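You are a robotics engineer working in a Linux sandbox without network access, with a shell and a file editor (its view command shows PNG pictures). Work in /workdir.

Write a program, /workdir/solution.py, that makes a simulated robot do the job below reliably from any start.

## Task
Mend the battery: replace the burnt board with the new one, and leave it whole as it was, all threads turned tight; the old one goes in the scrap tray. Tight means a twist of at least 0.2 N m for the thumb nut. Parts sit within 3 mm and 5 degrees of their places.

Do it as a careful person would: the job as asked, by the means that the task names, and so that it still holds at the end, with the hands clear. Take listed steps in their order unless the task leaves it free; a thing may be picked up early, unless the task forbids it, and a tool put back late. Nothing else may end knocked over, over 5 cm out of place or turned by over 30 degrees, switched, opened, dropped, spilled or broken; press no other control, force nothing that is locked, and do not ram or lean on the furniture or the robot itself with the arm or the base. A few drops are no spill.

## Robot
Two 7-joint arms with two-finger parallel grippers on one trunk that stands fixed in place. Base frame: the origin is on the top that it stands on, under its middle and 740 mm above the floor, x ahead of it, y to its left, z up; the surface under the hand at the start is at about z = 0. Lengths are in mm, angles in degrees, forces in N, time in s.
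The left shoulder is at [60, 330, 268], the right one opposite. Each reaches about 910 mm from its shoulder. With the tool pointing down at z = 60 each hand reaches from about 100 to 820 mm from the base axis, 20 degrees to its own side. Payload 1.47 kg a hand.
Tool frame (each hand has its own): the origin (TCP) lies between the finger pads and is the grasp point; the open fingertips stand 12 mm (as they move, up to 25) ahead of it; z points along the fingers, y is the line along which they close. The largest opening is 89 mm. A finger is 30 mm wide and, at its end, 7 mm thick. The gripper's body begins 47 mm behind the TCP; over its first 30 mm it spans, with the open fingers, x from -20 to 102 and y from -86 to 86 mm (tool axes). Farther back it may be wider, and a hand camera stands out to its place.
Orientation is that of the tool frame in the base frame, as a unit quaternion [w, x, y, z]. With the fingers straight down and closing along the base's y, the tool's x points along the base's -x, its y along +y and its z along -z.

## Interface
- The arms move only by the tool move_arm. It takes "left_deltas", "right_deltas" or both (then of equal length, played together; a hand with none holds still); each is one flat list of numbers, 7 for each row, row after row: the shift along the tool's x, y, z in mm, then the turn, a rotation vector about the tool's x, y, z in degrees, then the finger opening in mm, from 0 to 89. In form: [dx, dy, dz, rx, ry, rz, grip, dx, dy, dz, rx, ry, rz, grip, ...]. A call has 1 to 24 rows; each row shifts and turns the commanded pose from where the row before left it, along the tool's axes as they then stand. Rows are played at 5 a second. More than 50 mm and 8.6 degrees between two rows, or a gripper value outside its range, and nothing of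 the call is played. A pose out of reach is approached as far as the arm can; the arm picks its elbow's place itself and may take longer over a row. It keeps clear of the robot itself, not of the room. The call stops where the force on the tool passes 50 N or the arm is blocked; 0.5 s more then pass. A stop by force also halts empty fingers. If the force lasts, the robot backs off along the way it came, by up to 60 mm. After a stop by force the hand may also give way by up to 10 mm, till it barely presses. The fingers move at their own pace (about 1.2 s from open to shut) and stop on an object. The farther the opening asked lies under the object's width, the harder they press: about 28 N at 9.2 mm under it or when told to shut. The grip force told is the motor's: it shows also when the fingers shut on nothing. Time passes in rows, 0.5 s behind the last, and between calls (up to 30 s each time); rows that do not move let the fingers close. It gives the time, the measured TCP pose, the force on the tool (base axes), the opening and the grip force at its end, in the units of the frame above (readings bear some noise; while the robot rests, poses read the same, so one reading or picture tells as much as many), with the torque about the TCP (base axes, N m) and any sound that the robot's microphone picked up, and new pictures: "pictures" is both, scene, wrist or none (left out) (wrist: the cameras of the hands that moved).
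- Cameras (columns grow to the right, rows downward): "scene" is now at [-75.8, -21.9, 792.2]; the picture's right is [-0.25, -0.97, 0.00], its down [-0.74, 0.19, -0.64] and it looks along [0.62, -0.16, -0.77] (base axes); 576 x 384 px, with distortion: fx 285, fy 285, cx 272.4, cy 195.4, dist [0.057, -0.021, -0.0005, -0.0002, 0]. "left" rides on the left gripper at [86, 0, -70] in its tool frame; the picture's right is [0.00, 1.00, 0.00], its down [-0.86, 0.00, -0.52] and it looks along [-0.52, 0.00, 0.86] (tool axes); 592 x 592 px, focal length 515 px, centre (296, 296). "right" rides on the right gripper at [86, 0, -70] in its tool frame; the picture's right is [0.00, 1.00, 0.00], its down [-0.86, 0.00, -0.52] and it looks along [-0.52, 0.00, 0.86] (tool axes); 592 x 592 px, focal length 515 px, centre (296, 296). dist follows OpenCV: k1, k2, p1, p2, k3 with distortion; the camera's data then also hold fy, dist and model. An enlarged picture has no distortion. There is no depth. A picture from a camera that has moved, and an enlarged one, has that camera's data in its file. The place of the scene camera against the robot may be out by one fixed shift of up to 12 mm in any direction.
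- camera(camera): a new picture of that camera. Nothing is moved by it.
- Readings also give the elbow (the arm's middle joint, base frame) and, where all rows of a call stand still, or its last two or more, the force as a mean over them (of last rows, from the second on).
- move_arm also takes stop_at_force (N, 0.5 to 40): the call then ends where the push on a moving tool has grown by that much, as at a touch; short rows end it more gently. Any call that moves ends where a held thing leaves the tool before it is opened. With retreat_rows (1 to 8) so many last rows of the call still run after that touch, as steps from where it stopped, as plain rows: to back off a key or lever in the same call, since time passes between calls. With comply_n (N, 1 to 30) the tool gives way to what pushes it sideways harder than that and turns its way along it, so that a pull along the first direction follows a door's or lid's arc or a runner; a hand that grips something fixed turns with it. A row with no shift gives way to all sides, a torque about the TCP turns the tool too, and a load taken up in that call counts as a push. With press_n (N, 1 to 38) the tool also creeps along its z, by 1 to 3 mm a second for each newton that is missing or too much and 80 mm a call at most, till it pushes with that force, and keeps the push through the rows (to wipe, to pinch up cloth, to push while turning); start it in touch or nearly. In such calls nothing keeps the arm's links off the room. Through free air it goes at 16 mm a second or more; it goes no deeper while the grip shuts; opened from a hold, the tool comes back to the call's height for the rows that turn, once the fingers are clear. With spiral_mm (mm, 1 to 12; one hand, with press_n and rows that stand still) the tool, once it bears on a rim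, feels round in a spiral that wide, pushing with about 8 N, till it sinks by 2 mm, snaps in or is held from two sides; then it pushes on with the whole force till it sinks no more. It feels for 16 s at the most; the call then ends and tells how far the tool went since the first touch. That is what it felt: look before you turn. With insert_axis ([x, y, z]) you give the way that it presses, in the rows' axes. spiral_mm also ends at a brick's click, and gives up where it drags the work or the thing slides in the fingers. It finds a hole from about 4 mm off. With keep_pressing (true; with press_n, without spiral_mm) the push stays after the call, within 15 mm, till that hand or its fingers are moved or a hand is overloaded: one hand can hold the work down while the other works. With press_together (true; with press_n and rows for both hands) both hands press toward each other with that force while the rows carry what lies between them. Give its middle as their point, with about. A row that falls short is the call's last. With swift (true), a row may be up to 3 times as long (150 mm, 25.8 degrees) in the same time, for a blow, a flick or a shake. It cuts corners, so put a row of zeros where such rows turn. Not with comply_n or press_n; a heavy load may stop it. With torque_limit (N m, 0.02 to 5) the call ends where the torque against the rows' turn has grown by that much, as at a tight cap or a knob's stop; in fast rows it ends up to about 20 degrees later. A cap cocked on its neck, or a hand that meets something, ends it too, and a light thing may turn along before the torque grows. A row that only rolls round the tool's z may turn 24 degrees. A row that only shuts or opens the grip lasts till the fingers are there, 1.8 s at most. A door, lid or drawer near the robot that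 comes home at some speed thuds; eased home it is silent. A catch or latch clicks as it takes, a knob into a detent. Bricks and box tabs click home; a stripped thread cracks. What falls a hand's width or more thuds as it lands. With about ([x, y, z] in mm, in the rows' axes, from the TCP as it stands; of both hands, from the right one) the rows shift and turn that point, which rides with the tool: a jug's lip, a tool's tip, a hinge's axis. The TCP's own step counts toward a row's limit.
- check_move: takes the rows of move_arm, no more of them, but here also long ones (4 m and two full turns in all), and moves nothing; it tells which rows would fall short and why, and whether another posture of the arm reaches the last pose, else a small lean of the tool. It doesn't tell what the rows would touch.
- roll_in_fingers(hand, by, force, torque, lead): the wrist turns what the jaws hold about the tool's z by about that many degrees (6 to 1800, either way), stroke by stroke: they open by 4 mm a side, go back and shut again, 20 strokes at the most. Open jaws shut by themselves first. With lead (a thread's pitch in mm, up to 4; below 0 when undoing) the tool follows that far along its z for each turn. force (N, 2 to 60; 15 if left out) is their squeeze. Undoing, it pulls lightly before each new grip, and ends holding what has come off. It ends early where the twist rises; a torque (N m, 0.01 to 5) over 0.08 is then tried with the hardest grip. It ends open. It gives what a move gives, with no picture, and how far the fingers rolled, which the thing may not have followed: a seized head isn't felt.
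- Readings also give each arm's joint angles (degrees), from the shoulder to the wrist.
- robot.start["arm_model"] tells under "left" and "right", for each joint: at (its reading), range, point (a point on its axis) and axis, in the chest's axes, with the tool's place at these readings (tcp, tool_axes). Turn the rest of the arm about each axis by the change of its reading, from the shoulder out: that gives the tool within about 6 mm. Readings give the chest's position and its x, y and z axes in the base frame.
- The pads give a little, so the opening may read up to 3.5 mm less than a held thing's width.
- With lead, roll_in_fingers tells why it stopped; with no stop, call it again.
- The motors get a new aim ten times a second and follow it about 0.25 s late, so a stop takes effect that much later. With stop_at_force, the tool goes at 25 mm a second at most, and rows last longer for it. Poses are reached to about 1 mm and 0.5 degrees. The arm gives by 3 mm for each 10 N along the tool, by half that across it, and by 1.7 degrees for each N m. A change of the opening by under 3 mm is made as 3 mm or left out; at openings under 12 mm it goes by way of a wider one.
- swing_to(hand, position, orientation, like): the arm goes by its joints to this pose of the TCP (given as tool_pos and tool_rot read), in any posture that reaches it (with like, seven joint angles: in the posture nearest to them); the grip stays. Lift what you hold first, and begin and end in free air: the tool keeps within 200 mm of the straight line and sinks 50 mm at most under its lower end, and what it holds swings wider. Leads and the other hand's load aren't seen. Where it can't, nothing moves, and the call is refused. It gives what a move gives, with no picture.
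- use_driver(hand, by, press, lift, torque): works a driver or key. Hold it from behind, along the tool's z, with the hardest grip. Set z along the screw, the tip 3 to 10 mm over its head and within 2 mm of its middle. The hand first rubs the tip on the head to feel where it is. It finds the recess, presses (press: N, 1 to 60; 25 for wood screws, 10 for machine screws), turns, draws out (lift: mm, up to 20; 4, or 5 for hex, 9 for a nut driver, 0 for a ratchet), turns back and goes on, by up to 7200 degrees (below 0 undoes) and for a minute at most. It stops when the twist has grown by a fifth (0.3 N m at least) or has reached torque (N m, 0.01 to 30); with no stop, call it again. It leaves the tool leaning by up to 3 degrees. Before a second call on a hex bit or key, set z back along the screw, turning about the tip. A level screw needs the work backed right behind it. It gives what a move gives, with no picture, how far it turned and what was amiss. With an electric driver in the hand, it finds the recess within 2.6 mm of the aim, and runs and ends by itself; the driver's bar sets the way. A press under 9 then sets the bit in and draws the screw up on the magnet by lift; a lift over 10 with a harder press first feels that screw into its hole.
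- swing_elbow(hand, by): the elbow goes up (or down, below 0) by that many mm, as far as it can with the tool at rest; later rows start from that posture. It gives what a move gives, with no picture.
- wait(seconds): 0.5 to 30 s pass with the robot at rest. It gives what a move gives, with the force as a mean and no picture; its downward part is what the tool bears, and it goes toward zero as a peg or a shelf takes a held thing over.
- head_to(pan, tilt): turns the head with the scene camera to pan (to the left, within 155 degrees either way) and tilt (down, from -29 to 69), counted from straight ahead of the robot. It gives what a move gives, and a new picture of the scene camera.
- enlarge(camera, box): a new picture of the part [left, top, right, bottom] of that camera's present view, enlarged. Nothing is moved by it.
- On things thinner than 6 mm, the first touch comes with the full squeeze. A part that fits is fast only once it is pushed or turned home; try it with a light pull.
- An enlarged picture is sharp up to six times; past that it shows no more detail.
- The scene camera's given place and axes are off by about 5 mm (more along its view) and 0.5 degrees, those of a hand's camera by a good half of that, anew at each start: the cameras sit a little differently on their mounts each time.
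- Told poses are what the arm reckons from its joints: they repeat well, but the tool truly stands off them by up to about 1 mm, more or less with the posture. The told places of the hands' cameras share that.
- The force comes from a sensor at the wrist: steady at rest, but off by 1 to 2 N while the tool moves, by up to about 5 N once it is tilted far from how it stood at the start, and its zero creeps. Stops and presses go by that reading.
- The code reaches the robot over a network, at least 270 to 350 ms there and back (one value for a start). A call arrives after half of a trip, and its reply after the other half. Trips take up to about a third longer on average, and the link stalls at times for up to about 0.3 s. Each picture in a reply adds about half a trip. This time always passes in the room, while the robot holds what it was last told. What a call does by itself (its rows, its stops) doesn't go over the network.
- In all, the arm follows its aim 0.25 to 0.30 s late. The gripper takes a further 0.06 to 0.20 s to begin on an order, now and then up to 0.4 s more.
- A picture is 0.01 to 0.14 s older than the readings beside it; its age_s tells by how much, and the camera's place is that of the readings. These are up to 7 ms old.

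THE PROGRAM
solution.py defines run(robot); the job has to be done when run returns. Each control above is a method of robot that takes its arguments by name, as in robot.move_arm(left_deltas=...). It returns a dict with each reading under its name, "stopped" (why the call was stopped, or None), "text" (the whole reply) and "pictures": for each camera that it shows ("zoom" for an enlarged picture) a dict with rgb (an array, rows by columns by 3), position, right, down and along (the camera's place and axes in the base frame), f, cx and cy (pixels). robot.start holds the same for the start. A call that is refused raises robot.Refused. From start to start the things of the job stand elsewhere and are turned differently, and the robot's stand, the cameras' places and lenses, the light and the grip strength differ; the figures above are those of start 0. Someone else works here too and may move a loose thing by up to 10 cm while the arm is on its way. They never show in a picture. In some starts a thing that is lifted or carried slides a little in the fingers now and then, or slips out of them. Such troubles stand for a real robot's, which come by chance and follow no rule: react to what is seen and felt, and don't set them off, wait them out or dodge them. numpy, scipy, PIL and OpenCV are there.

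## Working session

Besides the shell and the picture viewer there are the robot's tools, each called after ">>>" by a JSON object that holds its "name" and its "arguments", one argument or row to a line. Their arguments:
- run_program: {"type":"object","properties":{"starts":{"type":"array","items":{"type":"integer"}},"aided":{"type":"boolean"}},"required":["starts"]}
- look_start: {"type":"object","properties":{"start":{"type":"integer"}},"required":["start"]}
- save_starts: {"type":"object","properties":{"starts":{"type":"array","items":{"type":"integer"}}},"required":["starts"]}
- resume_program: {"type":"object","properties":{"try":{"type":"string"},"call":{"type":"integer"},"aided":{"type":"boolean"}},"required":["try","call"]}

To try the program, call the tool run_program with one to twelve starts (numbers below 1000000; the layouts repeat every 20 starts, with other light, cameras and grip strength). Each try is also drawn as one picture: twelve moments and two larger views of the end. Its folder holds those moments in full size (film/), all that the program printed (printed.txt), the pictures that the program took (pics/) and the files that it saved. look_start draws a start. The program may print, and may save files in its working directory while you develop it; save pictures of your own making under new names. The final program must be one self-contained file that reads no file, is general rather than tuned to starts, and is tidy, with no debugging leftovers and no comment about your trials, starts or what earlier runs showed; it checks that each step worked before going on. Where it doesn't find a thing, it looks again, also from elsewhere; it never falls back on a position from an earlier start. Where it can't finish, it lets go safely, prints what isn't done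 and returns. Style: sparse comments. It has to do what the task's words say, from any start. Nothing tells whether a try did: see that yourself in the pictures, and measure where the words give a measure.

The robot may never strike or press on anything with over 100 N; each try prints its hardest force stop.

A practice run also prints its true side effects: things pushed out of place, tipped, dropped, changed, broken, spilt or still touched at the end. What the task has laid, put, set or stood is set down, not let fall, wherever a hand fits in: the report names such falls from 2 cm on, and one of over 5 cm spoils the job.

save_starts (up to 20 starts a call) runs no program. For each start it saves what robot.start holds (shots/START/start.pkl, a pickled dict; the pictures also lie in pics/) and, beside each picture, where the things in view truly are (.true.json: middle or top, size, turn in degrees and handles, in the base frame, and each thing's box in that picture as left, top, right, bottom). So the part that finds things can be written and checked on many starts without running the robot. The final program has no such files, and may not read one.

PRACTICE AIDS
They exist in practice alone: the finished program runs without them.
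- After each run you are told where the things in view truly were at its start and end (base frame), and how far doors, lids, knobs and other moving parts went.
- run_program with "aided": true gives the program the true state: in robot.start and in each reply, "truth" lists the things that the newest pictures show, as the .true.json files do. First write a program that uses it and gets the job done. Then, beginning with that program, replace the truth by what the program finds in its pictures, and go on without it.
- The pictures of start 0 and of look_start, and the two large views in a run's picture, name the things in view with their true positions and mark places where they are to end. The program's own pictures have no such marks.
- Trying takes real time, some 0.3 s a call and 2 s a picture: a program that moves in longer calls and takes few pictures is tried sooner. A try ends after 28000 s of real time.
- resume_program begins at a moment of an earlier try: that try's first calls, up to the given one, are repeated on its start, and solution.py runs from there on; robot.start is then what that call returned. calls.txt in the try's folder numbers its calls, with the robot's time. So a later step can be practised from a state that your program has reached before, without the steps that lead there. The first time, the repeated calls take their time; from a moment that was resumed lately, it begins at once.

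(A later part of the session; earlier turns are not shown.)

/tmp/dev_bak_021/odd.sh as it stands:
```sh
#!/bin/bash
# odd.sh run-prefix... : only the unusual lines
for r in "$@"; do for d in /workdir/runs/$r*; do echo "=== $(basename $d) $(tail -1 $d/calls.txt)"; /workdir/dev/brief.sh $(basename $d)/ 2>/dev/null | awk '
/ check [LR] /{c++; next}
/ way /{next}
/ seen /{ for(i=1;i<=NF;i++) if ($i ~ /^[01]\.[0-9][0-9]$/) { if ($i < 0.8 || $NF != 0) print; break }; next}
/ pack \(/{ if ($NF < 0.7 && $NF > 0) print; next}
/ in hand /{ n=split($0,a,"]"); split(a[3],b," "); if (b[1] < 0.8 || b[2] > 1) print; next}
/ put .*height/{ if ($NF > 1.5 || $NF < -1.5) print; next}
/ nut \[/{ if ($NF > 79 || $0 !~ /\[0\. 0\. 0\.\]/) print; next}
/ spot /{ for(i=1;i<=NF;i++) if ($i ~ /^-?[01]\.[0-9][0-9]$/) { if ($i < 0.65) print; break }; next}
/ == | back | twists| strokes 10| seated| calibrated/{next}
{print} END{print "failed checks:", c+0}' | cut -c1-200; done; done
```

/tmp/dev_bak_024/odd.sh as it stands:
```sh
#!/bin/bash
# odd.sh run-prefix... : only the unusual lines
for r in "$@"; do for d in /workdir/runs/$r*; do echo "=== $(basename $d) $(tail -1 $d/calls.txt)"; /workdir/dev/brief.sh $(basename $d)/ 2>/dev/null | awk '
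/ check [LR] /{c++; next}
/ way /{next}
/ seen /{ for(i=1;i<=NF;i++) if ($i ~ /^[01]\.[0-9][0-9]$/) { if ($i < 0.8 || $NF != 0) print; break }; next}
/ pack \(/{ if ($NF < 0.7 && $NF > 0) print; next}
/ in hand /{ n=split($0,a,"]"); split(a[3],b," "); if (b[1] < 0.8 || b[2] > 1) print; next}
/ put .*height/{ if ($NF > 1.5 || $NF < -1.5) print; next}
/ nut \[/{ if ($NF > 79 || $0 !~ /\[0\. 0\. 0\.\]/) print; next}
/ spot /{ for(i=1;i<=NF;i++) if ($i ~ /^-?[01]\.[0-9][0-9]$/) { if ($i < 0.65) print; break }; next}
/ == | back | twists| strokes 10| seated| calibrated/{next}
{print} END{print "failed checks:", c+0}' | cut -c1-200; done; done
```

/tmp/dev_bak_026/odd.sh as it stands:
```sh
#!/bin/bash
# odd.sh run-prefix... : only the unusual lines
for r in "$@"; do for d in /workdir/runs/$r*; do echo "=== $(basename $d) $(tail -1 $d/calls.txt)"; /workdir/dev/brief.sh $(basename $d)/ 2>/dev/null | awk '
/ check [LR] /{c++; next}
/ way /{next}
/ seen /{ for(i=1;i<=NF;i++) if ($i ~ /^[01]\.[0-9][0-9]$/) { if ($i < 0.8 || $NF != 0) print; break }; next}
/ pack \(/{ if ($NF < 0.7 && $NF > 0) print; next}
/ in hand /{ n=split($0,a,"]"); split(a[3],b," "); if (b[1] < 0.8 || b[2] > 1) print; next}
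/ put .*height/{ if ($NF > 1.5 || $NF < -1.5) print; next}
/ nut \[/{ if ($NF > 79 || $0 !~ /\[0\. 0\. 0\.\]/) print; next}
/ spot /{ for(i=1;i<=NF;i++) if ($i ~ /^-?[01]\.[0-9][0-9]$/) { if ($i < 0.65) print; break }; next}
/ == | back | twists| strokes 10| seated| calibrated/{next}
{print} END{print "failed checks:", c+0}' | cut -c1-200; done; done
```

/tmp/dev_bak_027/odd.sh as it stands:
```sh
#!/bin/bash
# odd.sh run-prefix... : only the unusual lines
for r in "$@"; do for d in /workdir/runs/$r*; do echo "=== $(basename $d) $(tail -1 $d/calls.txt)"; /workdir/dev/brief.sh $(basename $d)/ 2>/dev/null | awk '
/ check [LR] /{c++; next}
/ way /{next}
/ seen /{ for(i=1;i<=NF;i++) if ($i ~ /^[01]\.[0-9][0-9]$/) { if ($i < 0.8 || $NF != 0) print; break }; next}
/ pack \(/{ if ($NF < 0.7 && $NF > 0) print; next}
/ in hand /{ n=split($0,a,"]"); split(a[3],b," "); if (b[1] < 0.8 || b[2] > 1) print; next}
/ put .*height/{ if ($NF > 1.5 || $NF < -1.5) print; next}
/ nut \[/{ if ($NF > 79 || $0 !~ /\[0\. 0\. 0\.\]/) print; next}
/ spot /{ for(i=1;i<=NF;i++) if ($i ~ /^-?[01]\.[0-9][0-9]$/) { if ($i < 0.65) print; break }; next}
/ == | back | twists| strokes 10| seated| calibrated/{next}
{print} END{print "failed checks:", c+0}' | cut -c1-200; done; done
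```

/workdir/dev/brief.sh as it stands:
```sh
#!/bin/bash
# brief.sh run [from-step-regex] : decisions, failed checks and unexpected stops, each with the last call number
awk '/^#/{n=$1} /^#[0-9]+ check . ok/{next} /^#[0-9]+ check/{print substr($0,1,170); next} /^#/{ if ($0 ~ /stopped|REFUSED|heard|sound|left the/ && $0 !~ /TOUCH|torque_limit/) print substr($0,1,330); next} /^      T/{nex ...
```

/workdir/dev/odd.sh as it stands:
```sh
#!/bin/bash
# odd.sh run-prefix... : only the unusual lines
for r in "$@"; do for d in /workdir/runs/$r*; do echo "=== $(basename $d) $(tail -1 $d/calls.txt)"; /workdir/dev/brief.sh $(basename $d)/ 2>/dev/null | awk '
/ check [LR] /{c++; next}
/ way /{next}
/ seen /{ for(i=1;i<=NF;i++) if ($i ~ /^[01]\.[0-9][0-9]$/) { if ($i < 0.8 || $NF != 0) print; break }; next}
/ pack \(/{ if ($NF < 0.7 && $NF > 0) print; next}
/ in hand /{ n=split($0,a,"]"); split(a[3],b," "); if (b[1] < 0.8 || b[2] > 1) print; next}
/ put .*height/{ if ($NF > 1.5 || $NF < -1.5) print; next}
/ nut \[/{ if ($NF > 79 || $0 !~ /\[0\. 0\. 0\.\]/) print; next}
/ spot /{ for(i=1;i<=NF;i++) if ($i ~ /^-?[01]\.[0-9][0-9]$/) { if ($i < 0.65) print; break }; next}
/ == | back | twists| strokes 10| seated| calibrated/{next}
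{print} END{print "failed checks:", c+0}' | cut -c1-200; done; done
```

>>> {"name": "run_program", "arguments": {
  "starts": [131,144,116,200,201,202,203,205,206,207,208,211],
  "aided": true
}}

```text
start 131: the program ran to its end; ended at 494 s after 236 calls; force stops 0; side effects: none; picture: runs/031_start131/film.png
truly, at the start (base frame, mm): service hatch middle [260.0, 230.0, 79.0], turned -90.0 degrees; thumb nut middle [260.0, 300.0, 79.0], turned -90.0 degrees; thumb nut middle [260.0, 160.0, 79.0], turned -90.0 degrees; scrap top [164.0, -11.0, 4.0], turned -116.0 degrees; leaflet middle [512.0, 282.0, 133.0], turned -92.0 degrees; scooter pack middle [260.0, 260.0, 44.0], turned -90.0 degrees; scrap tray middle [164.0, -11.0, 15.0], turned -116.0 degrees
truly, at the end (base frame, mm): new board middle [165.0, 461.0, 8.0], turned -36.0 degrees; service hatch middle [260.0, 230.0, 79.0], turned -90.0 degrees; thumb nut middle [247.0, 289.0, 85.0], turned -41.0 degrees; thumb nut middle [260.0, 160.0, 79.0], turned -90.0 degrees; scrap top [164.0, -11.0, 4.0], turned -116.0 degrees; scooter pack middle [260.0, 260.0, 44.0], turned -90.0 degrees; leaflet middle [512.0, 282.0, 133.0], turned -92.0 degrees; scrap tray middle [164.0, -11.0, 15.0], turned -116.0 degrees
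Stopped: the thumb nut doesn't stay in the fingers or doesn't go to its place. Not done: take off a thumb nut; take off a thumb nut; take off the hatch; put the burnt board in the scrap tray; fit the new board; fit the hatch; screw a thumb nut on tight; screw a thumb nut on tight; check the closed pack.

start 144: the program ran to its end; ended at 1071 s after 527 calls; force stops 0; side effects: none; picture: runs/031_start144/film.png
truly, at the start (base frame, mm): new board middle [43.0, 207.0, 8.0], turned -151.0 degrees; service hatch middle [260.0, -20.0, 79.0], turned -90.0 degrees; thumb nut middle [260.0, 50.0, 79.0], turned -90.0 degrees; thumb nut middle [260.0, -90.0, 79.0], turned -90.0 degrees; scrap top [268.0, -262.0, 4.0], turned -79.0 degrees; leaflet middle [565.0, -12.0, 133.0], turned -78.0 degrees; scooter pack middle [260.0, 10.0, 44.0], turned -90.0 degrees; scrap tray middle [268.0, -262.0, 15.0], turned -79.0 degrees
truly, at the end (base frame, mm): service hatch middle [260.0, -20.0, 78.0], turned -90.0 degrees; thumb nut middle [261.0, 49.0, 79.0], turned -176.0 degrees; thumb nut middle [261.0, -91.0, 79.0], turned 110.0 degrees; burnt board middle [268.0, -261.0, 12.0], turned -79.0 degrees; scrap top [268.0, -262.0, 4.0], turned -79.0 degrees; scooter pack middle [261.0, 9.0, 44.0], turned -90.0 degrees; leaflet middle [565.0, -12.0, 133.0], turned -78.0 degrees; scrap tray middle [268.0, -262.0, 15.0], turned -79.0 degrees
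The new board is in, the pack is closed with both nuts tight, and the burnt board is in the tray.

start 116: the program ran to its end; ended at 754 s after 366 calls; force stops 0; side effects: none; picture: runs/031_start116/film.png
truly, at the start (base frame, mm): new board middle [467.0, -246.0, 8.0], turned -161.0 degrees; service hatch middle [570.0, -40.0, 79.0], turned 0.0 degrees; thumb nut middle [500.0, -40.0, 79.0], turned 0.0 degrees; thumb nut middle [640.0, -40.0, 79.0], turned 0.0 degrees; scrap top [832.0, -117.0, 4.0], turned -21.0 degrees; scooter pack middle [540.0, -40.0, 44.0], turned 0.0 degrees; leaflet middle [682.0, 213.0, 133.0], turned -21.0 degrees
truly, at the end (base frame, mm): service hatch middle [571.0, -39.0, 78.0], turned 0.0 degrees; thumb nut middle [500.0, -39.0, 79.0], turned 9.0 degrees; thumb nut middle [640.0, -39.0, 79.0], turned 26.0 degrees; burnt board middle [806.0, -118.0, 12.0], turned -11.0 degrees; scrap top [832.0, -117.0, 4.0], turned -21.0 degrees; scooter pack middle [540.0, -39.0, 44.0], turned 0.0 degrees; leaflet middle [682.0, 213.0, 133.0], turned -21.0 degrees; scrap tray middle [832.0, -117.0, 15.0], turned -21.0 degrees
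The new board is in, the pack is closed with both nuts tight, and the burnt board is in the tray.

start 200: the program ran to its end; ended at 757 s after 356 calls; force stops 0; side effects: none; picture: runs/031_start200/film.png
truly, at the start (base frame, mm): new board middle [386.0, -210.0, 8.0], turned 16.0 degrees; service hatch middle [570.0, -40.0, 79.0], turned 0.0 degrees; thumb nut middle [500.0, -40.0, 79.0], turned 0.0 degrees; thumb nut middle [640.0, -40.0, 79.0], turned 0.0 degrees; scrap top [873.0, -109.0, 4.0], turned 27.0 degrees; scooter pack middle [540.0, -40.0, 44.0], turned 0.0 degrees; leaflet middle [661.0, 206.0, 133.0], turned -16.0 degrees
truly, at the end (base frame, mm): service hatch middle [571.0, -40.0, 78.0], turned 0.0 degrees; thumb nut middle [500.0, -40.0, 79.0], turned -12.0 degrees; thumb nut middle [640.0, -40.0, 79.0], turned 24.0 degrees; burnt board middle [874.0, -109.0, 12.0], turned 27.0 degrees; scrap top [873.0, -109.0, 4.0], turned 27.0 degrees; scooter pack middle [540.0, -40.0, 44.0], turned 0.0 degrees; leaflet middle [661.0, 206.0, 133.0], turned -16.0 degrees; scrap tray middle [873.0, -109.0, 15.0], turned 27.0 degrees
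The new board is in, the pack is closed with both nuts tight, and the burnt board is in the tray.

start 201: the program ran to its end; ended at 782 s after 378 calls; force stops 0; side effects: none; picture: runs/031_start201/film.png
truly, at the start (base frame, mm): new board middle [249.0, 224.0, 8.0], turned -23.0 degrees; service hatch middle [160.0, -20.0, 79.0], turned -90.0 degrees; thumb nut middle [160.0, 50.0, 79.0], turned -90.0 degrees; thumb nut middle [160.0, -90.0, 79.0], turned -90.0 degrees; scrap top [226.0, -312.0, 4.0], turned -69.0 degrees; leaflet middle [458.0, 0.0, 133.0], turned -83.0 degrees; scrap tray middle [226.0, -312.0, 15.0], turned -69.0 degrees; scooter pack middle [160.0, 10.0, 44.0], turned -90.0 degrees
truly, at the end (base frame, mm): service hatch middle [161.0, -21.0, 78.0], turned -90.0 degrees; thumb nut middle [160.0, 50.0, 79.0], turned -73.0 degrees; thumb nut middle [160.0, -90.0, 79.0], turned -83.0 degrees; burnt board middle [225.0, -311.0, 12.0], turned -69.0 degrees; scrap top [226.0, -312.0, 4.0], turned -69.0 degrees; scooter pack middle [160.0, 10.0, 44.0], turned -90.0 degrees; leaflet middle [458.0, 0.0, 133.0], turned -83.0 degrees; scrap tray middle [226.0, -312.0, 15.0], turned -69.0 degrees
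The new board is in, the pack is closed with both nuts tight, and the burnt board is in the tray.

start 202: the program ran to its end; ended at 764 s after 366 calls; force stops 0; side effects: none; picture: runs/031_start202/film.png
truly, at the start (base frame, mm): new board middle [170.0, 247.0, 8.0], turned 87.0 degrees; service hatch middle [260.0, -70.0, 79.0], turned -90.0 degrees; thumb nut middle [260.0, 0.0, 79.0], turned -90.0 degrees; thumb nut middle [260.0, -140.0, 79.0], turned -90.0 degrees; scrap top [327.0, -346.0, 4.0], turned -123.0 degrees; scooter pack middle [260.0, -40.0, 44.0], turned -90.0 degrees; leaflet middle [555.0, -210.0, 133.0], turned -84.0 degrees; scrap tray middle [327.0, -346.0, 15.0], turned -123.0 degrees
truly, at the end (base frame, mm): service hatch middle [261.0, -70.0, 78.0], turned -90.0 degrees; thumb nut middle [261.0, -1.0, 79.0], turned -62.0 degrees; thumb nut middle [261.0, -141.0, 79.0], turned -77.0 degrees; burnt board middle [330.0, -342.0, 12.0], turned 57.0 degrees; scrap top [327.0, -346.0, 4.0], turned -123.0 degrees; scooter pack middle [261.0, -41.0, 44.0], turned -90.0 degrees; leaflet middle [555.0, -210.0, 133.0], turned -84.0 degrees; scrap tray middle [327.0, -346.0, 15.0], turned -123.0 degrees
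Stopped: the pack doesn't look whole. Not done: check the closed pack.

start 203: the program ran to its end; ended at 886 s after 474 calls; force stops 0; side effects: none; picture: runs/031_start203/film.png
truly, at the start (base frame, mm): new board middle [197.0, 228.0, 8.0], turned 42.0 degrees; service hatch middle [260.0, -70.0, 79.0], turned -90.0 degrees; thumb nut middle [260.0, 0.0, 79.0], turned -90.0 degrees; thumb nut middle [260.0, -140.0, 79.0], turned -90.0 degrees; scooter pack middle [260.0, -40.0, 44.0], turned -90.0 degrees; scrap tray middle [223.0, -388.0, 15.0], turned -104.0 degrees; leaflet middle [554.0, -131.0, 133.0], turned -102.0 degrees
truly, at the end (base frame, mm): service hatch middle [260.0, -71.0, 78.0], turned -90.0 degrees; thumb nut middle [260.0, 0.0, 79.0], turned -52.0 degrees; thumb nut middle [260.0, -140.0, 79.0], turned -49.0 degrees; burnt board middle [223.0, -388.0, 12.0], turned -104.0 degrees; scrap top [223.0, -388.0, 4.0], turned -104.0 degrees; scooter pack middle [260.0, -40.0, 44.0], turned -90.0 degrees; leaflet middle [554.0, -131.0, 133.0], turned -102.0 degrees; scrap tray middle [223.0, -388.0, 15.0], turned -104.0 degrees
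The new board is in, the pack is closed with both nuts tight, and the burnt board is in the tray.

start 205: the program ran to its end; ended at 719 s after 335 calls; force stops 0; side effects: none; picture: runs/031_start205/film.png
truly, at the start (base frame, mm): new board middle [282.0, -103.0, 8.0], turned 54.0 degrees; service hatch middle [570.0, -40.0, 79.0], turned 0.0 degrees; thumb nut middle [500.0, -40.0, 79.0], turned 0.0 degrees; thumb nut middle [640.0, -40.0, 79.0], turned 0.0 degrees; scrap top [875.0, -126.0, 4.0], turned -29.0 degrees; scooter pack middle [540.0, -40.0, 44.0], turned 0.0 degrees; leaflet middle [679.0, 201.0, 133.0], turned 17.0 degrees
truly, at the end (base frame, mm): new board middle [569.0, -40.0, 58.0], turned 0.0 degrees; service hatch middle [570.0, -39.0, 78.0], turned 0.0 degrees; thumb nut middle [500.0, -40.0, 79.0], turned 8.0 degrees; thumb nut middle [640.0, -40.0, 79.0], turned 21.0 degrees; burnt board middle [861.0, -118.0, 12.0], turned -9.0 degrees; scrap top [875.0, -126.0, 4.0], turned -29.0 degrees; scooter pack middle [540.0, -40.0, 44.0], turned 0.0 degrees; leaflet middle [679.0, 201.0, 133.0], turned 17.0 degrees; scrap tray middle [875.0, -126.0, 15.0], turned -29.0 degrees
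The new board is in, the pack is closed with both nuts tight, and the burnt board is in the tray.

start 206: the program ran to its end; ended at 734 s after 348 calls; force stops 0; side effects: none; picture: runs/031_start206/film.png
truly, at the start (base frame, mm): new board middle [835.0, 110.0, 8.0], turned 108.0 degrees; service hatch middle [530.0, 40.0, 79.0], turned -180.0 degrees; thumb nut middle [600.0, 40.0, 79.0], turned -180.0 degrees; thumb nut middle [460.0, 40.0, 79.0], turned -180.0 degrees; scrap top [250.0, 99.0, 4.0], turned -146.0 degrees; leaflet middle [604.0, -224.0, 133.0], turned -160.0 degrees; scrap tray middle [250.0, 99.0, 15.0], turned -146.0 degrees; scooter pack middle [560.0, 40.0, 44.0], turned -180.0 degrees
truly, at the end (base frame, mm): service hatch middle [530.0, 40.0, 78.0], turned 180.0 degrees; thumb nut middle [599.0, 40.0, 79.0], turned -169.0 degrees; thumb nut middle [459.0, 40.0, 79.0], turned -157.0 degrees; burnt board middle [256.0, 103.0, 12.0], turned 34.0 degrees; scrap top [250.0, 99.0, 4.0], turned -146.0 degrees; scooter pack middle [559.0, 40.0, 44.0], turned 180.0 degrees; leaflet middle [604.0, -224.0, 133.0], turned -160.0 degrees; scrap tray middle [250.0, 99.0, 15.0], turned -146.0 degrees
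The new board is in, the pack is closed with both nuts tight, and the burnt board is in the tray.

start 207: the program ran to its end; ended at 849 s after 428 calls; force stops 0; side effects: none; picture: runs/031_start207/film.png
truly, at the start (base frame, mm): new board middle [197.0, 135.0, 8.0], turned 133.0 degrees; service hatch middle [260.0, -120.0, 79.0], turned -90.0 degrees; thumb nut middle [260.0, -50.0, 79.0], turned -90.0 degrees; thumb nut middle [260.0, -190.0, 79.0], turned -90.0 degrees; leaflet middle [509.0, -139.0, 133.0], turned -82.0 degrees; scrap tray middle [214.0, -356.0, 15.0], turned -96.0 degrees; scooter pack middle [260.0, -90.0, 44.0], turned -90.0 degrees
truly, at the end (base frame, mm): service hatch middle [260.0, -119.0, 78.0], turned -90.0 degrees; thumb nut middle [260.0, -50.0, 79.0], turned -76.0 degrees; thumb nut middle [260.0, -190.0, 79.0], turned 49.0 degrees; burnt board middle [224.0, -357.0, 12.0], turned -96.0 degrees; scrap top [214.0, -356.0, 4.0], turned -96.0 degrees; scooter pack middle [260.0, -90.0, 44.0], turned -90.0 degrees; leaflet middle [509.0, -139.0, 133.0], turned -82.0 degrees; scrap tray middle [214.0, -356.0, 15.0], turned -96.0 degrees
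The new board is in, the pack is closed with both nuts tight, and the burnt board is in the tray.

start 208: the program ran to its end; ended at 872 s after 410 calls; force stops 0; side effects: none; picture: runs/031_start208/film.png
truly, at the start (base frame, mm): new board middle [276.0, 194.0, 8.0], turned -26.0 degrees; service hatch middle [260.0, -70.0, 79.0], turned -90.0 degrees; thumb nut middle [260.0, 0.0, 79.0], turned -90.0 degrees; thumb nut middle [260.0, -140.0, 79.0], turned -90.0 degrees; scrap top [252.0, -303.0, 4.0], turned -108.0 degrees; leaflet middle [518.0, -229.0, 133.0], turned -79.0 degrees; scrap tray middle [252.0, -303.0, 15.0], turned -108.0 degrees; scooter pack middle [260.0, -40.0, 44.0], turned -90.0 degrees
truly, at the end (base frame, mm): service hatch middle [259.0, -70.0, 78.0], turned -90.0 degrees; thumb nut middle [260.0, 1.0, 79.0], turned -76.0 degrees; thumb nut middle [260.0, -139.0, 79.0], turned -81.0 degrees; burnt board middle [251.0, -304.0, 12.0], turned -109.0 degrees; scrap top [252.0, -303.0, 4.0], turned -108.0 degrees; scooter pack middle [260.0, -39.0, 44.0], turned -90.0 degrees; scrap tray middle [252.0, -303.0, 15.0], turned -108.0 degrees; leaflet middle [518.0, -229.0, 133.0], turned -79.0 degrees
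The new board is in, the pack is closed with both nuts tight, and the burnt board is in the tray.

start 211: the program ran to its end; ended at 792 s after 368 calls; force stops 0; side effects: none; picture: runs/031_start211/film.png
truly, at the start (base frame, mm): service hatch middle [260.0, 230.0, 79.0], turned -90.0 degrees; thumb nut middle [260.0, 300.0, 79.0], turned -90.0 degrees; thumb nut middle [260.0, 160.0, 79.0], turned -90.0 degrees; scrap top [164.0, -11.0, 4.0], turned -116.0 degrees; leaflet middle [512.0, 282.0, 133.0], turned -92.0 degrees; scooter pack middle [260.0, 260.0, 44.0], turned -90.0 degrees; scrap tray middle [164.0, -11.0, 15.0], turned -116.0 degrees
truly, at the end (base frame, mm): new board middle [259.0, 230.0, 58.0], turned -90.0 degrees; service hatch middle [259.0, 230.0, 78.0], turned -90.0 degrees; thumb nut middle [259.0, 299.0, 79.0], turned -75.0 degrees; thumb nut middle [259.0, 159.0, 79.0], turned -80.0 degrees; burnt board middle [163.0, -13.0, 12.0], turned -116.0 degrees; scrap top [164.0, -11.0, 4.0], turned -116.0 degrees; scooter pack middle [259.0, 259.0, 44.0], turned -90.0 degrees; leaflet middle [512.0, 282.0, 133.0], turned -92.0 degrees; scrap tray middle [164.0, -11.0, 15.0], turned -116.0 degrees
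The new board is in, the pack is closed with both nuts tight, and the burnt board is in the tray.
```

```bash
cd /workdir; sed -i 's/ == | back | twists|/ == | back | twists| loose |/' dev/odd.sh; dev/odd.sh 031 | cut -c1-170 | head -220; grep -h "loose" runs/031*/log.txt | cut -c1-150
```

```text
=== 031_start116 366 753.6 s move_arm
#121 move_ R t285 n2 g0.0 p[570.4,-39.5,152.9] yaw0.0 tilt0.1 q[50,28,-25,94,13,60,20] F[0.2,0.5,-0.5] Mz-0.01 gap0.0/21 stopped in row 2 (right hand): the held thing lef
#121 MISSING hatch
#272 turns 5.99
#311 in hand thumb nut [-0.36 -0.12 -0.75] [ 0.25 1.13 -0. ] 0.75 6 (640.3 -38.0 148.1|-123.3 1.3)
#342 turns 6.01
#364 closed 0.93
failed checks: 0
=== 031_start131 236 493.3 s move_arm
#1 spot pack 0.62 (259.0 268.3 0.0|-95.3 0.0)
#84 move_ R t187 n2 g13.0 p[260.2,301.7,153.6] yaw-167.6 tilt0.3 q[51,48,36,66,-27,73,-106] F[-0.2,-0.3,-0.1] Mz0.00 gap13.2/0 stopped in row 2 (right hand): the held thi
#88 seen thumb nut 0.81 (245.6 288.6 70.1|49.1 0.0) 2
#91 seen thumb nut 0.56 (248.4 290.9 72.0|-0.0 0.0) 1
#94 seen thumb nut 0.76 (246.1 287.9 72.2|48.4 0.0) 2
#98 seen thumb nut 0.58 (248.3 290.5 72.0|-0.0 0.0) 1
#102 seen thumb nut 0.78 (245.7 287.9 72.2|48.5 0.0) 2
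#105 seen thumb nut 0.51 (243.4 285.8 81.4|-0.3 6.1) 1
#105 MISSING thumb nut
#110 seen thumb nut 0.83 (245.8 289.0 70.0|48.7 0.0) 2
#113 seen thumb nut 0.48 (245.5 289.8 72.0|0.0 0.0) 0
#113 MISSING thumb nut
#117 seen thumb nut 0.74 (245.4 288.9 70.1|49.2 0.0) 2
#120 seen thumb nut 0.83 (245.2 288.0 70.0|48.0 0.0) 2
#123 seen thumb nut 0.62 (248.8 290.9 72.0|-0.0 0.0) 1
#126 seen thumb nut 0.76 (245.8 287.8 72.2|49.0 0.0) 2
#130 seen thumb nut 0.46 (248.1 291.2 72.0|-0.0 0.0) 1
#130 MISSING thumb nut
#135 seen thumb nut 0.81 (245.8 289.0 70.0|49.0 0.0) 2
#138 seen thumb nut 0.54 (248.7 290.9 72.0|-0.0 0.0) 1
#138 MISSING thumb nut
#142 seen thumb nut 0.76 (245.7 289.0 70.1|48.6 0.0) 2
#145 seen thumb nut 0.64 (248.4 290.8 72.0|-0.0 0.0) 1
#148 seen thumb nut 0.80 (245.9 287.9 72.2|48.4 0.0) 2
#151 seen thumb nut 0.58 (248.4 291.1 72.0|-0.0 0.0) 1
#154 seen thumb nut 0.80 (245.8 287.8 72.2|48.0 0.0) 2
#157 seen thumb nut 0.56 (248.5 291.3 72.1|-0.0 0.0) 1
#160 seen thumb nut 0.85 (245.8 288.1 72.2|48.7 0.0) 2
#163 seen thumb nut 0.50 (245.6 289.6 72.1|-0.0 0.0) 0
#163 MISSING thumb nut
#167 seen thumb nut 0.83 (245.6 289.0 70.0|48.4 0.0) 2
#170 seen thumb nut 0.58 (248.5 290.9 72.0|0.0 0.0) 1
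#173 seen thumb nut 0.72 (245.6 288.3 72.2|48.9 0.0) 2
#176 seen thumb nut 0.44 (247.6 291.8 72.1|-0.0 0.0) 1
#176 MISSING thumb nut
#180 seen thumb nut 0.83 (246.0 289.0 70.0|48.1 0.0) 2
#183 seen thumb nut 0.62 (248.3 291.0 72.1|-0.1 0.0) 1
#186 seen thumb nut 0.76 (245.6 288.0 72.2|48.8 0.0) 2
#189 seen thumb nut 0.55 (242.7 285.5 83.1|-0.2 6.2) 1
#189 MISSING thumb nut
#193 seen thumb nut 0.81 (245.7 289.0 70.1|49.1 0.0) 2
#196 seen thumb nut 0.48 (247.4 292.1 72.0|0.0 0.0) 1
#196 MISSING thumb nut
#200 seen thumb nut 0.80 (246.1 289.0 70.0|48.8 0.0) 2
#203 seen thumb nut 0.52 (248.5 291.5 72.0|-0.0 0.0) 1
#203 MISSING thumb nut
#207 seen thumb nut 0.80 (246.0 289.0 70.0|48.2 0.0) 2
#210 seen thumb nut 0.53 (242.9 285.9 82.8|-0.1 2.7) 1
#210 MISSING thumb nut
#214 seen thumb nut 0.81 (245.8 289.3 70.1|49.1 0.0) 2
#217 seen thumb nut 0.58 (248.4 291.2 72.0|-0.0 0.0) 1
#220 seen thumb nut 0.70 (245.8 288.1 72.2|48.8 0.0) 2
#223 seen thumb nut 0.48 (247.5 292.2 72.0|0.0 0.0) 1
#223 MISSING thumb nut
#227 seen thumb nut 0.76 (246.0 289.2 70.0|49.2 0.0) 2
#230 seen thumb nut 0.50 (247.5 292.1 72.1|-0.0 0.0) 1
#230 MISSING thumb nut
#234 seen thumb nut 0.81 (245.9 288.8 70.0|48.2 0.0) 2
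#234 step()
#234 self.carry(nut)
#234 raise Trouble(f"the {thing.name} doesn't stay in the fingers or doesn't go to its place")
#234 <run_path>.Trouble: the thumb nut doesn't stay in the fingers or doesn't go to its place
failed checks: 0
=== 031_start144 527 1070.6 s move_arm
#74 move_ R t163 n24 g13.0 p[262.0,48.9,154.7] yaw-179.7 tilt0.2 q[25,-2,36,132,1,50,-119] F[0.0,-0.2,0.2] Mz0.00 gap12.9/0 stopped in row 1 (right hand): the held thing 
#74 MISSING thumb nut
#78 seen thumb nut 1.00 (286.2 26.6 80.0|4.2 0.0) 1
#84 seen thumb nut 0.96 (289.8 29.6 80.0|-9.9 0.0) 1
#90 MISSING thumb nut
#95 seen thumb nut 1.00 (284.4 23.0 80.0|3.7 0.0) 1
#107 seen thumb nut 0.92 (286.8 20.7 80.0|7.4 0.0) 1
#111 move_ L t230 n1 g13.2 p[286.9,9.9,107.8] yaw90.5 tilt56.9 q[81,38,-17,94,-12,100,156] F[1.4,0.2,-1.3] Mz0.18 gap12.9/0 stopped in row 1 (left hand): the held thing l
#113 MISSING thumb nut
#117 seen thumb nut 0.92 (287.0 36.6 80.0|4.7 0.0) 1
#123 seen thumb nut 0.92 (291.2 30.9 80.0|-10.7 0.0) 1
#131 MISSING thumb nut
#135 seen thumb nut 0.98 (280.3 36.1 70.0|-0.0 0.0) 1
#138 seen thumb nut 0.92 (279.7 36.3 72.0|-0.0 0.0) 1
#161 seen thumb nut 0.96 (357.2 281.8 -0.0|179.8 0.0) 2
#165 seen thumb nut 0.70 (356.8 281.6 0.0|-178.1 0.0) 2
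#221 in hand thumb nut [1.61 0.36 1.14] [-0.17 -0.64 -0. ] 0.83 5 (399.8 -80.4 70.6|-90.0 0.7)
#243 in hand hatch [ 1.39 -0.99 0.35] [ 0.13 0.28 -0.08] 0.80 6 (360.7 281.9 70.9|-119.9 0.4)
#265 move_ L {'stop_at_force': 12} t570 n5 g6.0 p[259.8,-19.9,98.6] yaw-90.0 tilt0.3 q[115,0,-54,140,-1,39,-28] F[0.5,-0.3,-0.1] Mz0.00 gap6.1/0 stopped in row 5 (left ha
#265 MISSING burnt board
#312 seen new board 0.67 (258.7 -19.4 50.2|-90.2 0.0) 0
#350 move_ R t728 n24 g13.2 p[264.3,227.2,157.1] yaw50.1 tilt0.0 q[44,31,32,91,-18,62,31] F[-0.3,0.1,0.0] Mz0.01 gap13.3/0 heard: thud / stopped in row 9 (right hand): th
#350 MISSING thumb nut
#402 turns 6.01
#486 turns 6.01
#525 closed 0.92
failed checks: 8
=== 031_start200 356 756.8 s move_arm
#146 in hand burnt board [ 0.13 -0.4 0.96] [-0.09 0.31 -0.08] 0.82 6 (813.0 -122.3 62.3|22.5 0.2)
#149 in hand burnt board [-0.25 0.1 0.42] [-0.17 1.39 -0.19] 0.82 6 (836.7 -126.9 61.9|26.3 1.5)
#154 put burnt board [0. 0. 0.] height 3.15
#190 MISSING hatch
#208 in hand hatch [-0.32 0.36 -0.83] [-0.18 -0.01 0.06] 0.71 6 (570.8 -39.2 137.2|0.2 0.4)
#208 pack (541.0 -40.0 0.0|0.1 0.0) 0.10
#241 nut [0. 0. 0.] height 79.15
#265 turns 6.07
#301 in hand thumb nut [-0.84 -0.19 0.42] [-0.13 -0.64 -0. ] 0.78 6 (642.0 -41.4 148.4|-123.5 0.7)
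#332 turns 6.02
#354 closed 0.89
failed checks: 0
=== 031_start201 378 782.0 s move_arm
#117 in hand thumb nut [0.56 0.44 1.04] [-0.1 0.43 0. ] 0.82 6 (259.5 0.3 71.2|0.2 0.3)
#239 move_ R {'stop_at_force': 12} t502 n5 g13.2 p[301.2,-80.5,45.8] yaw89.8 tilt0.1 q[39,-1,6,154,0,26,-43] F[-0.8,-0.6,0.4] Mz-0.01 gap12.8/0 stopped in row 5 (right ha
#239 MISSING thumb nut
#286 turns 6.00
#354 turns 6.02
#376 closed 0.91
failed checks: 0
=== 031_start202 366 763.6 s move_arm
#142 in hand hatch [0.26 0.47 0.03] [-0.31 -0.12 0.02] 0.78 6 (320.6 239.2 70.3|-0.1 0.4)
#217 in hand hatch [-1.79 0.21 0.26] [-0.05 -0.09 0.03] 0.69 6 (259.8 -73.2 137.4|-90.0 0.3)
#274 turns 6.03
#342 turns 6.01
#364 closed 0.90
#364 seen thumb nut 0.85 (259.7 -1.1 82.7|0.1 5.5) 1
#364 step()
#364 raise Trouble("the pack doesn't look whole")
#364 <run_path>.Trouble: the pack doesn't look whole
failed checks: 0
=== 031_start203 474 886.1 s move_arm
#1 spot scrap tray 0.13 (228.0 -392.0 0.0|76.4 0.0)
#15 spot scrap tray 0.40 (220.0 -368.0 0.0|76.4 0.0)
#271 put new board [0. 0. 0.] height 7.08
#276 put new board [0. 0. 0.] height 6.87
#298 move_ R t548 n2 g0.0 p[379.3,221.1,86.4] yaw120.3 tilt0.1 q[43,43,22,81,-18,58,-50] F[-0.2,-0.1,0.1] Mz-0.02 gap0.0/20 stopped in row 2 (right hand): the held thing 
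#298 MISSING hatch
#320 put hatch [0. 0. 0.] height 11.22
#352 nut [0. 0. 0.] height 79.92
#383 turns 6.00
#450 turns 6.01
#472 closed 0.88
failed checks: 24
=== 031_start205 335 718.7 s move_arm
#146 in hand burnt board [0.54 0.58 0.59] [-0.1 -0.38 0.1 ] 0.82 6 (819.0 -108.8 62.3|-7.0 0.4)
#244 turns 6.00
#282 in hand thumb nut [ 1.57 -0.36 0.02] [ 0.28 -0.38 0. ] 0.75 6 (636.5 -36.8 147.8|-123.2 0.7)
#311 turns 6.01
#333 closed 0.94
failed checks: 0
=== 031_start206 348 733.8 s move_arm
#62 in hand thumb nut [-0.07 0.14 5.97] [ 0.24 0.09 -0. ] 0.96 3 (559.4 160.0 68.6|89.9 0.3)
#67 put thumb nut [0. 0. 0.] height 3.97
#200 in hand hatch [-0.27 -0.17 0.21] [0.3 0.18 0.1 ] 0.73 6 (529.5 40.5 138.2|-179.9 0.2)
#253 turns 5.97
#293 nut [0. 0. 0.] height 80.19
#324 turns 6.01
#346 closed 0.91
failed checks: 0
=== 031_start207 428 848.5 s move_arm
#1 spot scrap tray 0.32 (204.0 -352.0 0.0|84.0 0.0)
#15 spot scrap tray 0.34 (204.0 -352.0 0.0|84.0 0.0)
#178 in hand thumb nut [-1.26 -0.2 6.73] [ 0.09 -0.16 0. ] 0.86 3 (298.4 139.0 67.2|-0.1 0.2)
#182 put thumb nut [0. 0. 0.] height 5.43
#279 in hand hatch [-0.7 0.75 -6.56] [-0.02 -0.17 -0.03] 0.84 4 (258.7 -122.2 131.9|-89.7 0.2)
#337 turns 6.04
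#373 in hand thumb nut [-0.4 -0.14 -0.17] [ 0.04 -1.02 0. ] 0.79 6 (260.7 -191.7 147.3|51.5 1.1)
#375 in hand thumb nut [ 0.03 0.12 -0.02] [ 0.11 0.09 -0. ] 0.79 6 (261.1 -190.7 86.5|51.4 0.3)
#404 turns 6.01
#426 closed 0.89
failed checks: 14
=== 031_start208 410 871.5 s move_arm
#1 spot scrap tray 0.61 (244.0 -304.0 0.0|68.8 0.0)
#245 MISSING hatch
#318 turns 6.03
#386 turns 6.01
#408 closed 0.86
failed checks: 0
=== 031_start211 368 792.0 s move_arm
#1 spot pack 0.57 (259.0 245.3 0.0|-95.3 0.0)
#130 in hand thumb nut [-0.72 -0.21 -0.24] [ 0.55 -0.19 0. ] 0.65 6 (299.5 -40.6 70.4|0.0 0.3)
#215 in hand hatch [-0.86 0.1 -0.37] [0.11 0.04 0.03] 0.74 6 (259.0 227.9 137.5|-90.1 0.3)
#220 put hatch [0. 0. 0.] height 10.84
#222 in hand hatch [ 0.46 -0.27 0.4 ] [ 0.57 -0.14 -0.04] 0.75 6 (259.6 228.3 98.9|-90.2 0.7)
#276 turns 6.01
#344 turns 5.99
#366 closed 0.91
failed checks: 0
   loose [ 0.08  0.09  0.24  0.14  0.1   0.05  0.03  0.03  0.01  0.02 -0.    0.02]
   loose [ 0.19  0.12  0.06  0.14  0.23  0.19  0.11  0.06  0.05  0.04 -0.    0.02  0.03  0.03]
   loose [0.22 0.19 0.13 0.07 0.05 0.05 0.04 0.04 0.04 0.04 0.03]
   loose [0.06 0.01 0.19 0.22 0.13 0.1  0.06 0.04 0.04 0.03 0.01 0.03 0.04]
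   loose [0.21 0.16 0.1  0.07 0.06 0.05 0.02 0.03 0.03 0.04]
   loose [0.09 0.1  0.23 0.2  0.1  0.06 0.04 0.02 0.03 0.02 0.02 0.01]
   loose [0.19 0.13 0.07 0.07 0.21 0.2  0.13 0.07 0.05 0.03 0.03 0.03 0.02 0.02 0.03]
   loose [ 0.17  0.14  0.07 -0.03  0.04  0.01  0.01  0.02  0.01  0.02]
   loose [ 0.12  0.27  0.13  0.04  0.09  0.04  0.01  0.01  0.03  0.03 -0.02]
   loose [0.19 0.14 0.05 0.24 0.2  0.13 0.02 0.05 0.03 0.02 0.01 0.03 0.02 0.02]
   loose [ 0.1   0.11  0.1   0.06 -0.06 -0.01 -0.01 -0.01  0.02]
   loose [0.17 0.08 0.05 0.2  0.21 0.11 0.03 0.04 0.03 0.01 0.01 0.02 0.01]
   loose [ 0.17  0.08 -0.03  0.07  0.03  0.03 -0.   -0.01  0.02]
   loose [ 0.09  0.07  0.21  0.15  0.04  0.06 -0.    0.04  0.02  0.02  0.03  0.03]
   loose [ 0.19  0.14  0.11  0.16  0.19  0.14  0.04  0.06 -0.03 -0.01  0.01  0.01 -0.    0.02]
   loose [0.11 0.12 0.19 0.19 0.09 0.09 0.05 0.02 0.01 0.02 0.02 0.03]
   loose [0.23 0.15 0.11 0.04 0.17 0.24 0.17 0.07 0.06 0.04 0.04 0.04 0.03 0.03 0.03]
   loose [ 0.13  0.09  0.06  0.16  0.2   0.09  0.11  0.04  0.03  0.01 -0.    0.01  0.02]
   loose [0.14 0.21 0.1  0.13 0.08 0.03 0.04 0.01 0.04 0.03 0.04 0.03]
   loose [0.16 0.14 0.14 0.28 0.16 0.1  0.06 0.04 0.04 0.04 0.05 0.04 0.03]
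   loose [ 0.19  0.02  0.11  0.02 -0.04  0.03  0.01  0.02  0.02]
   loose [ 0.22  0.13  0.12  0.04  0.03  0.02  0.02  0.02  0.03  0.01 -0.  ]
   loose [0.11 0.14 0.2  0.06 0.07 0.07 0.03 0.03 0.03 0.03 0.03]
```

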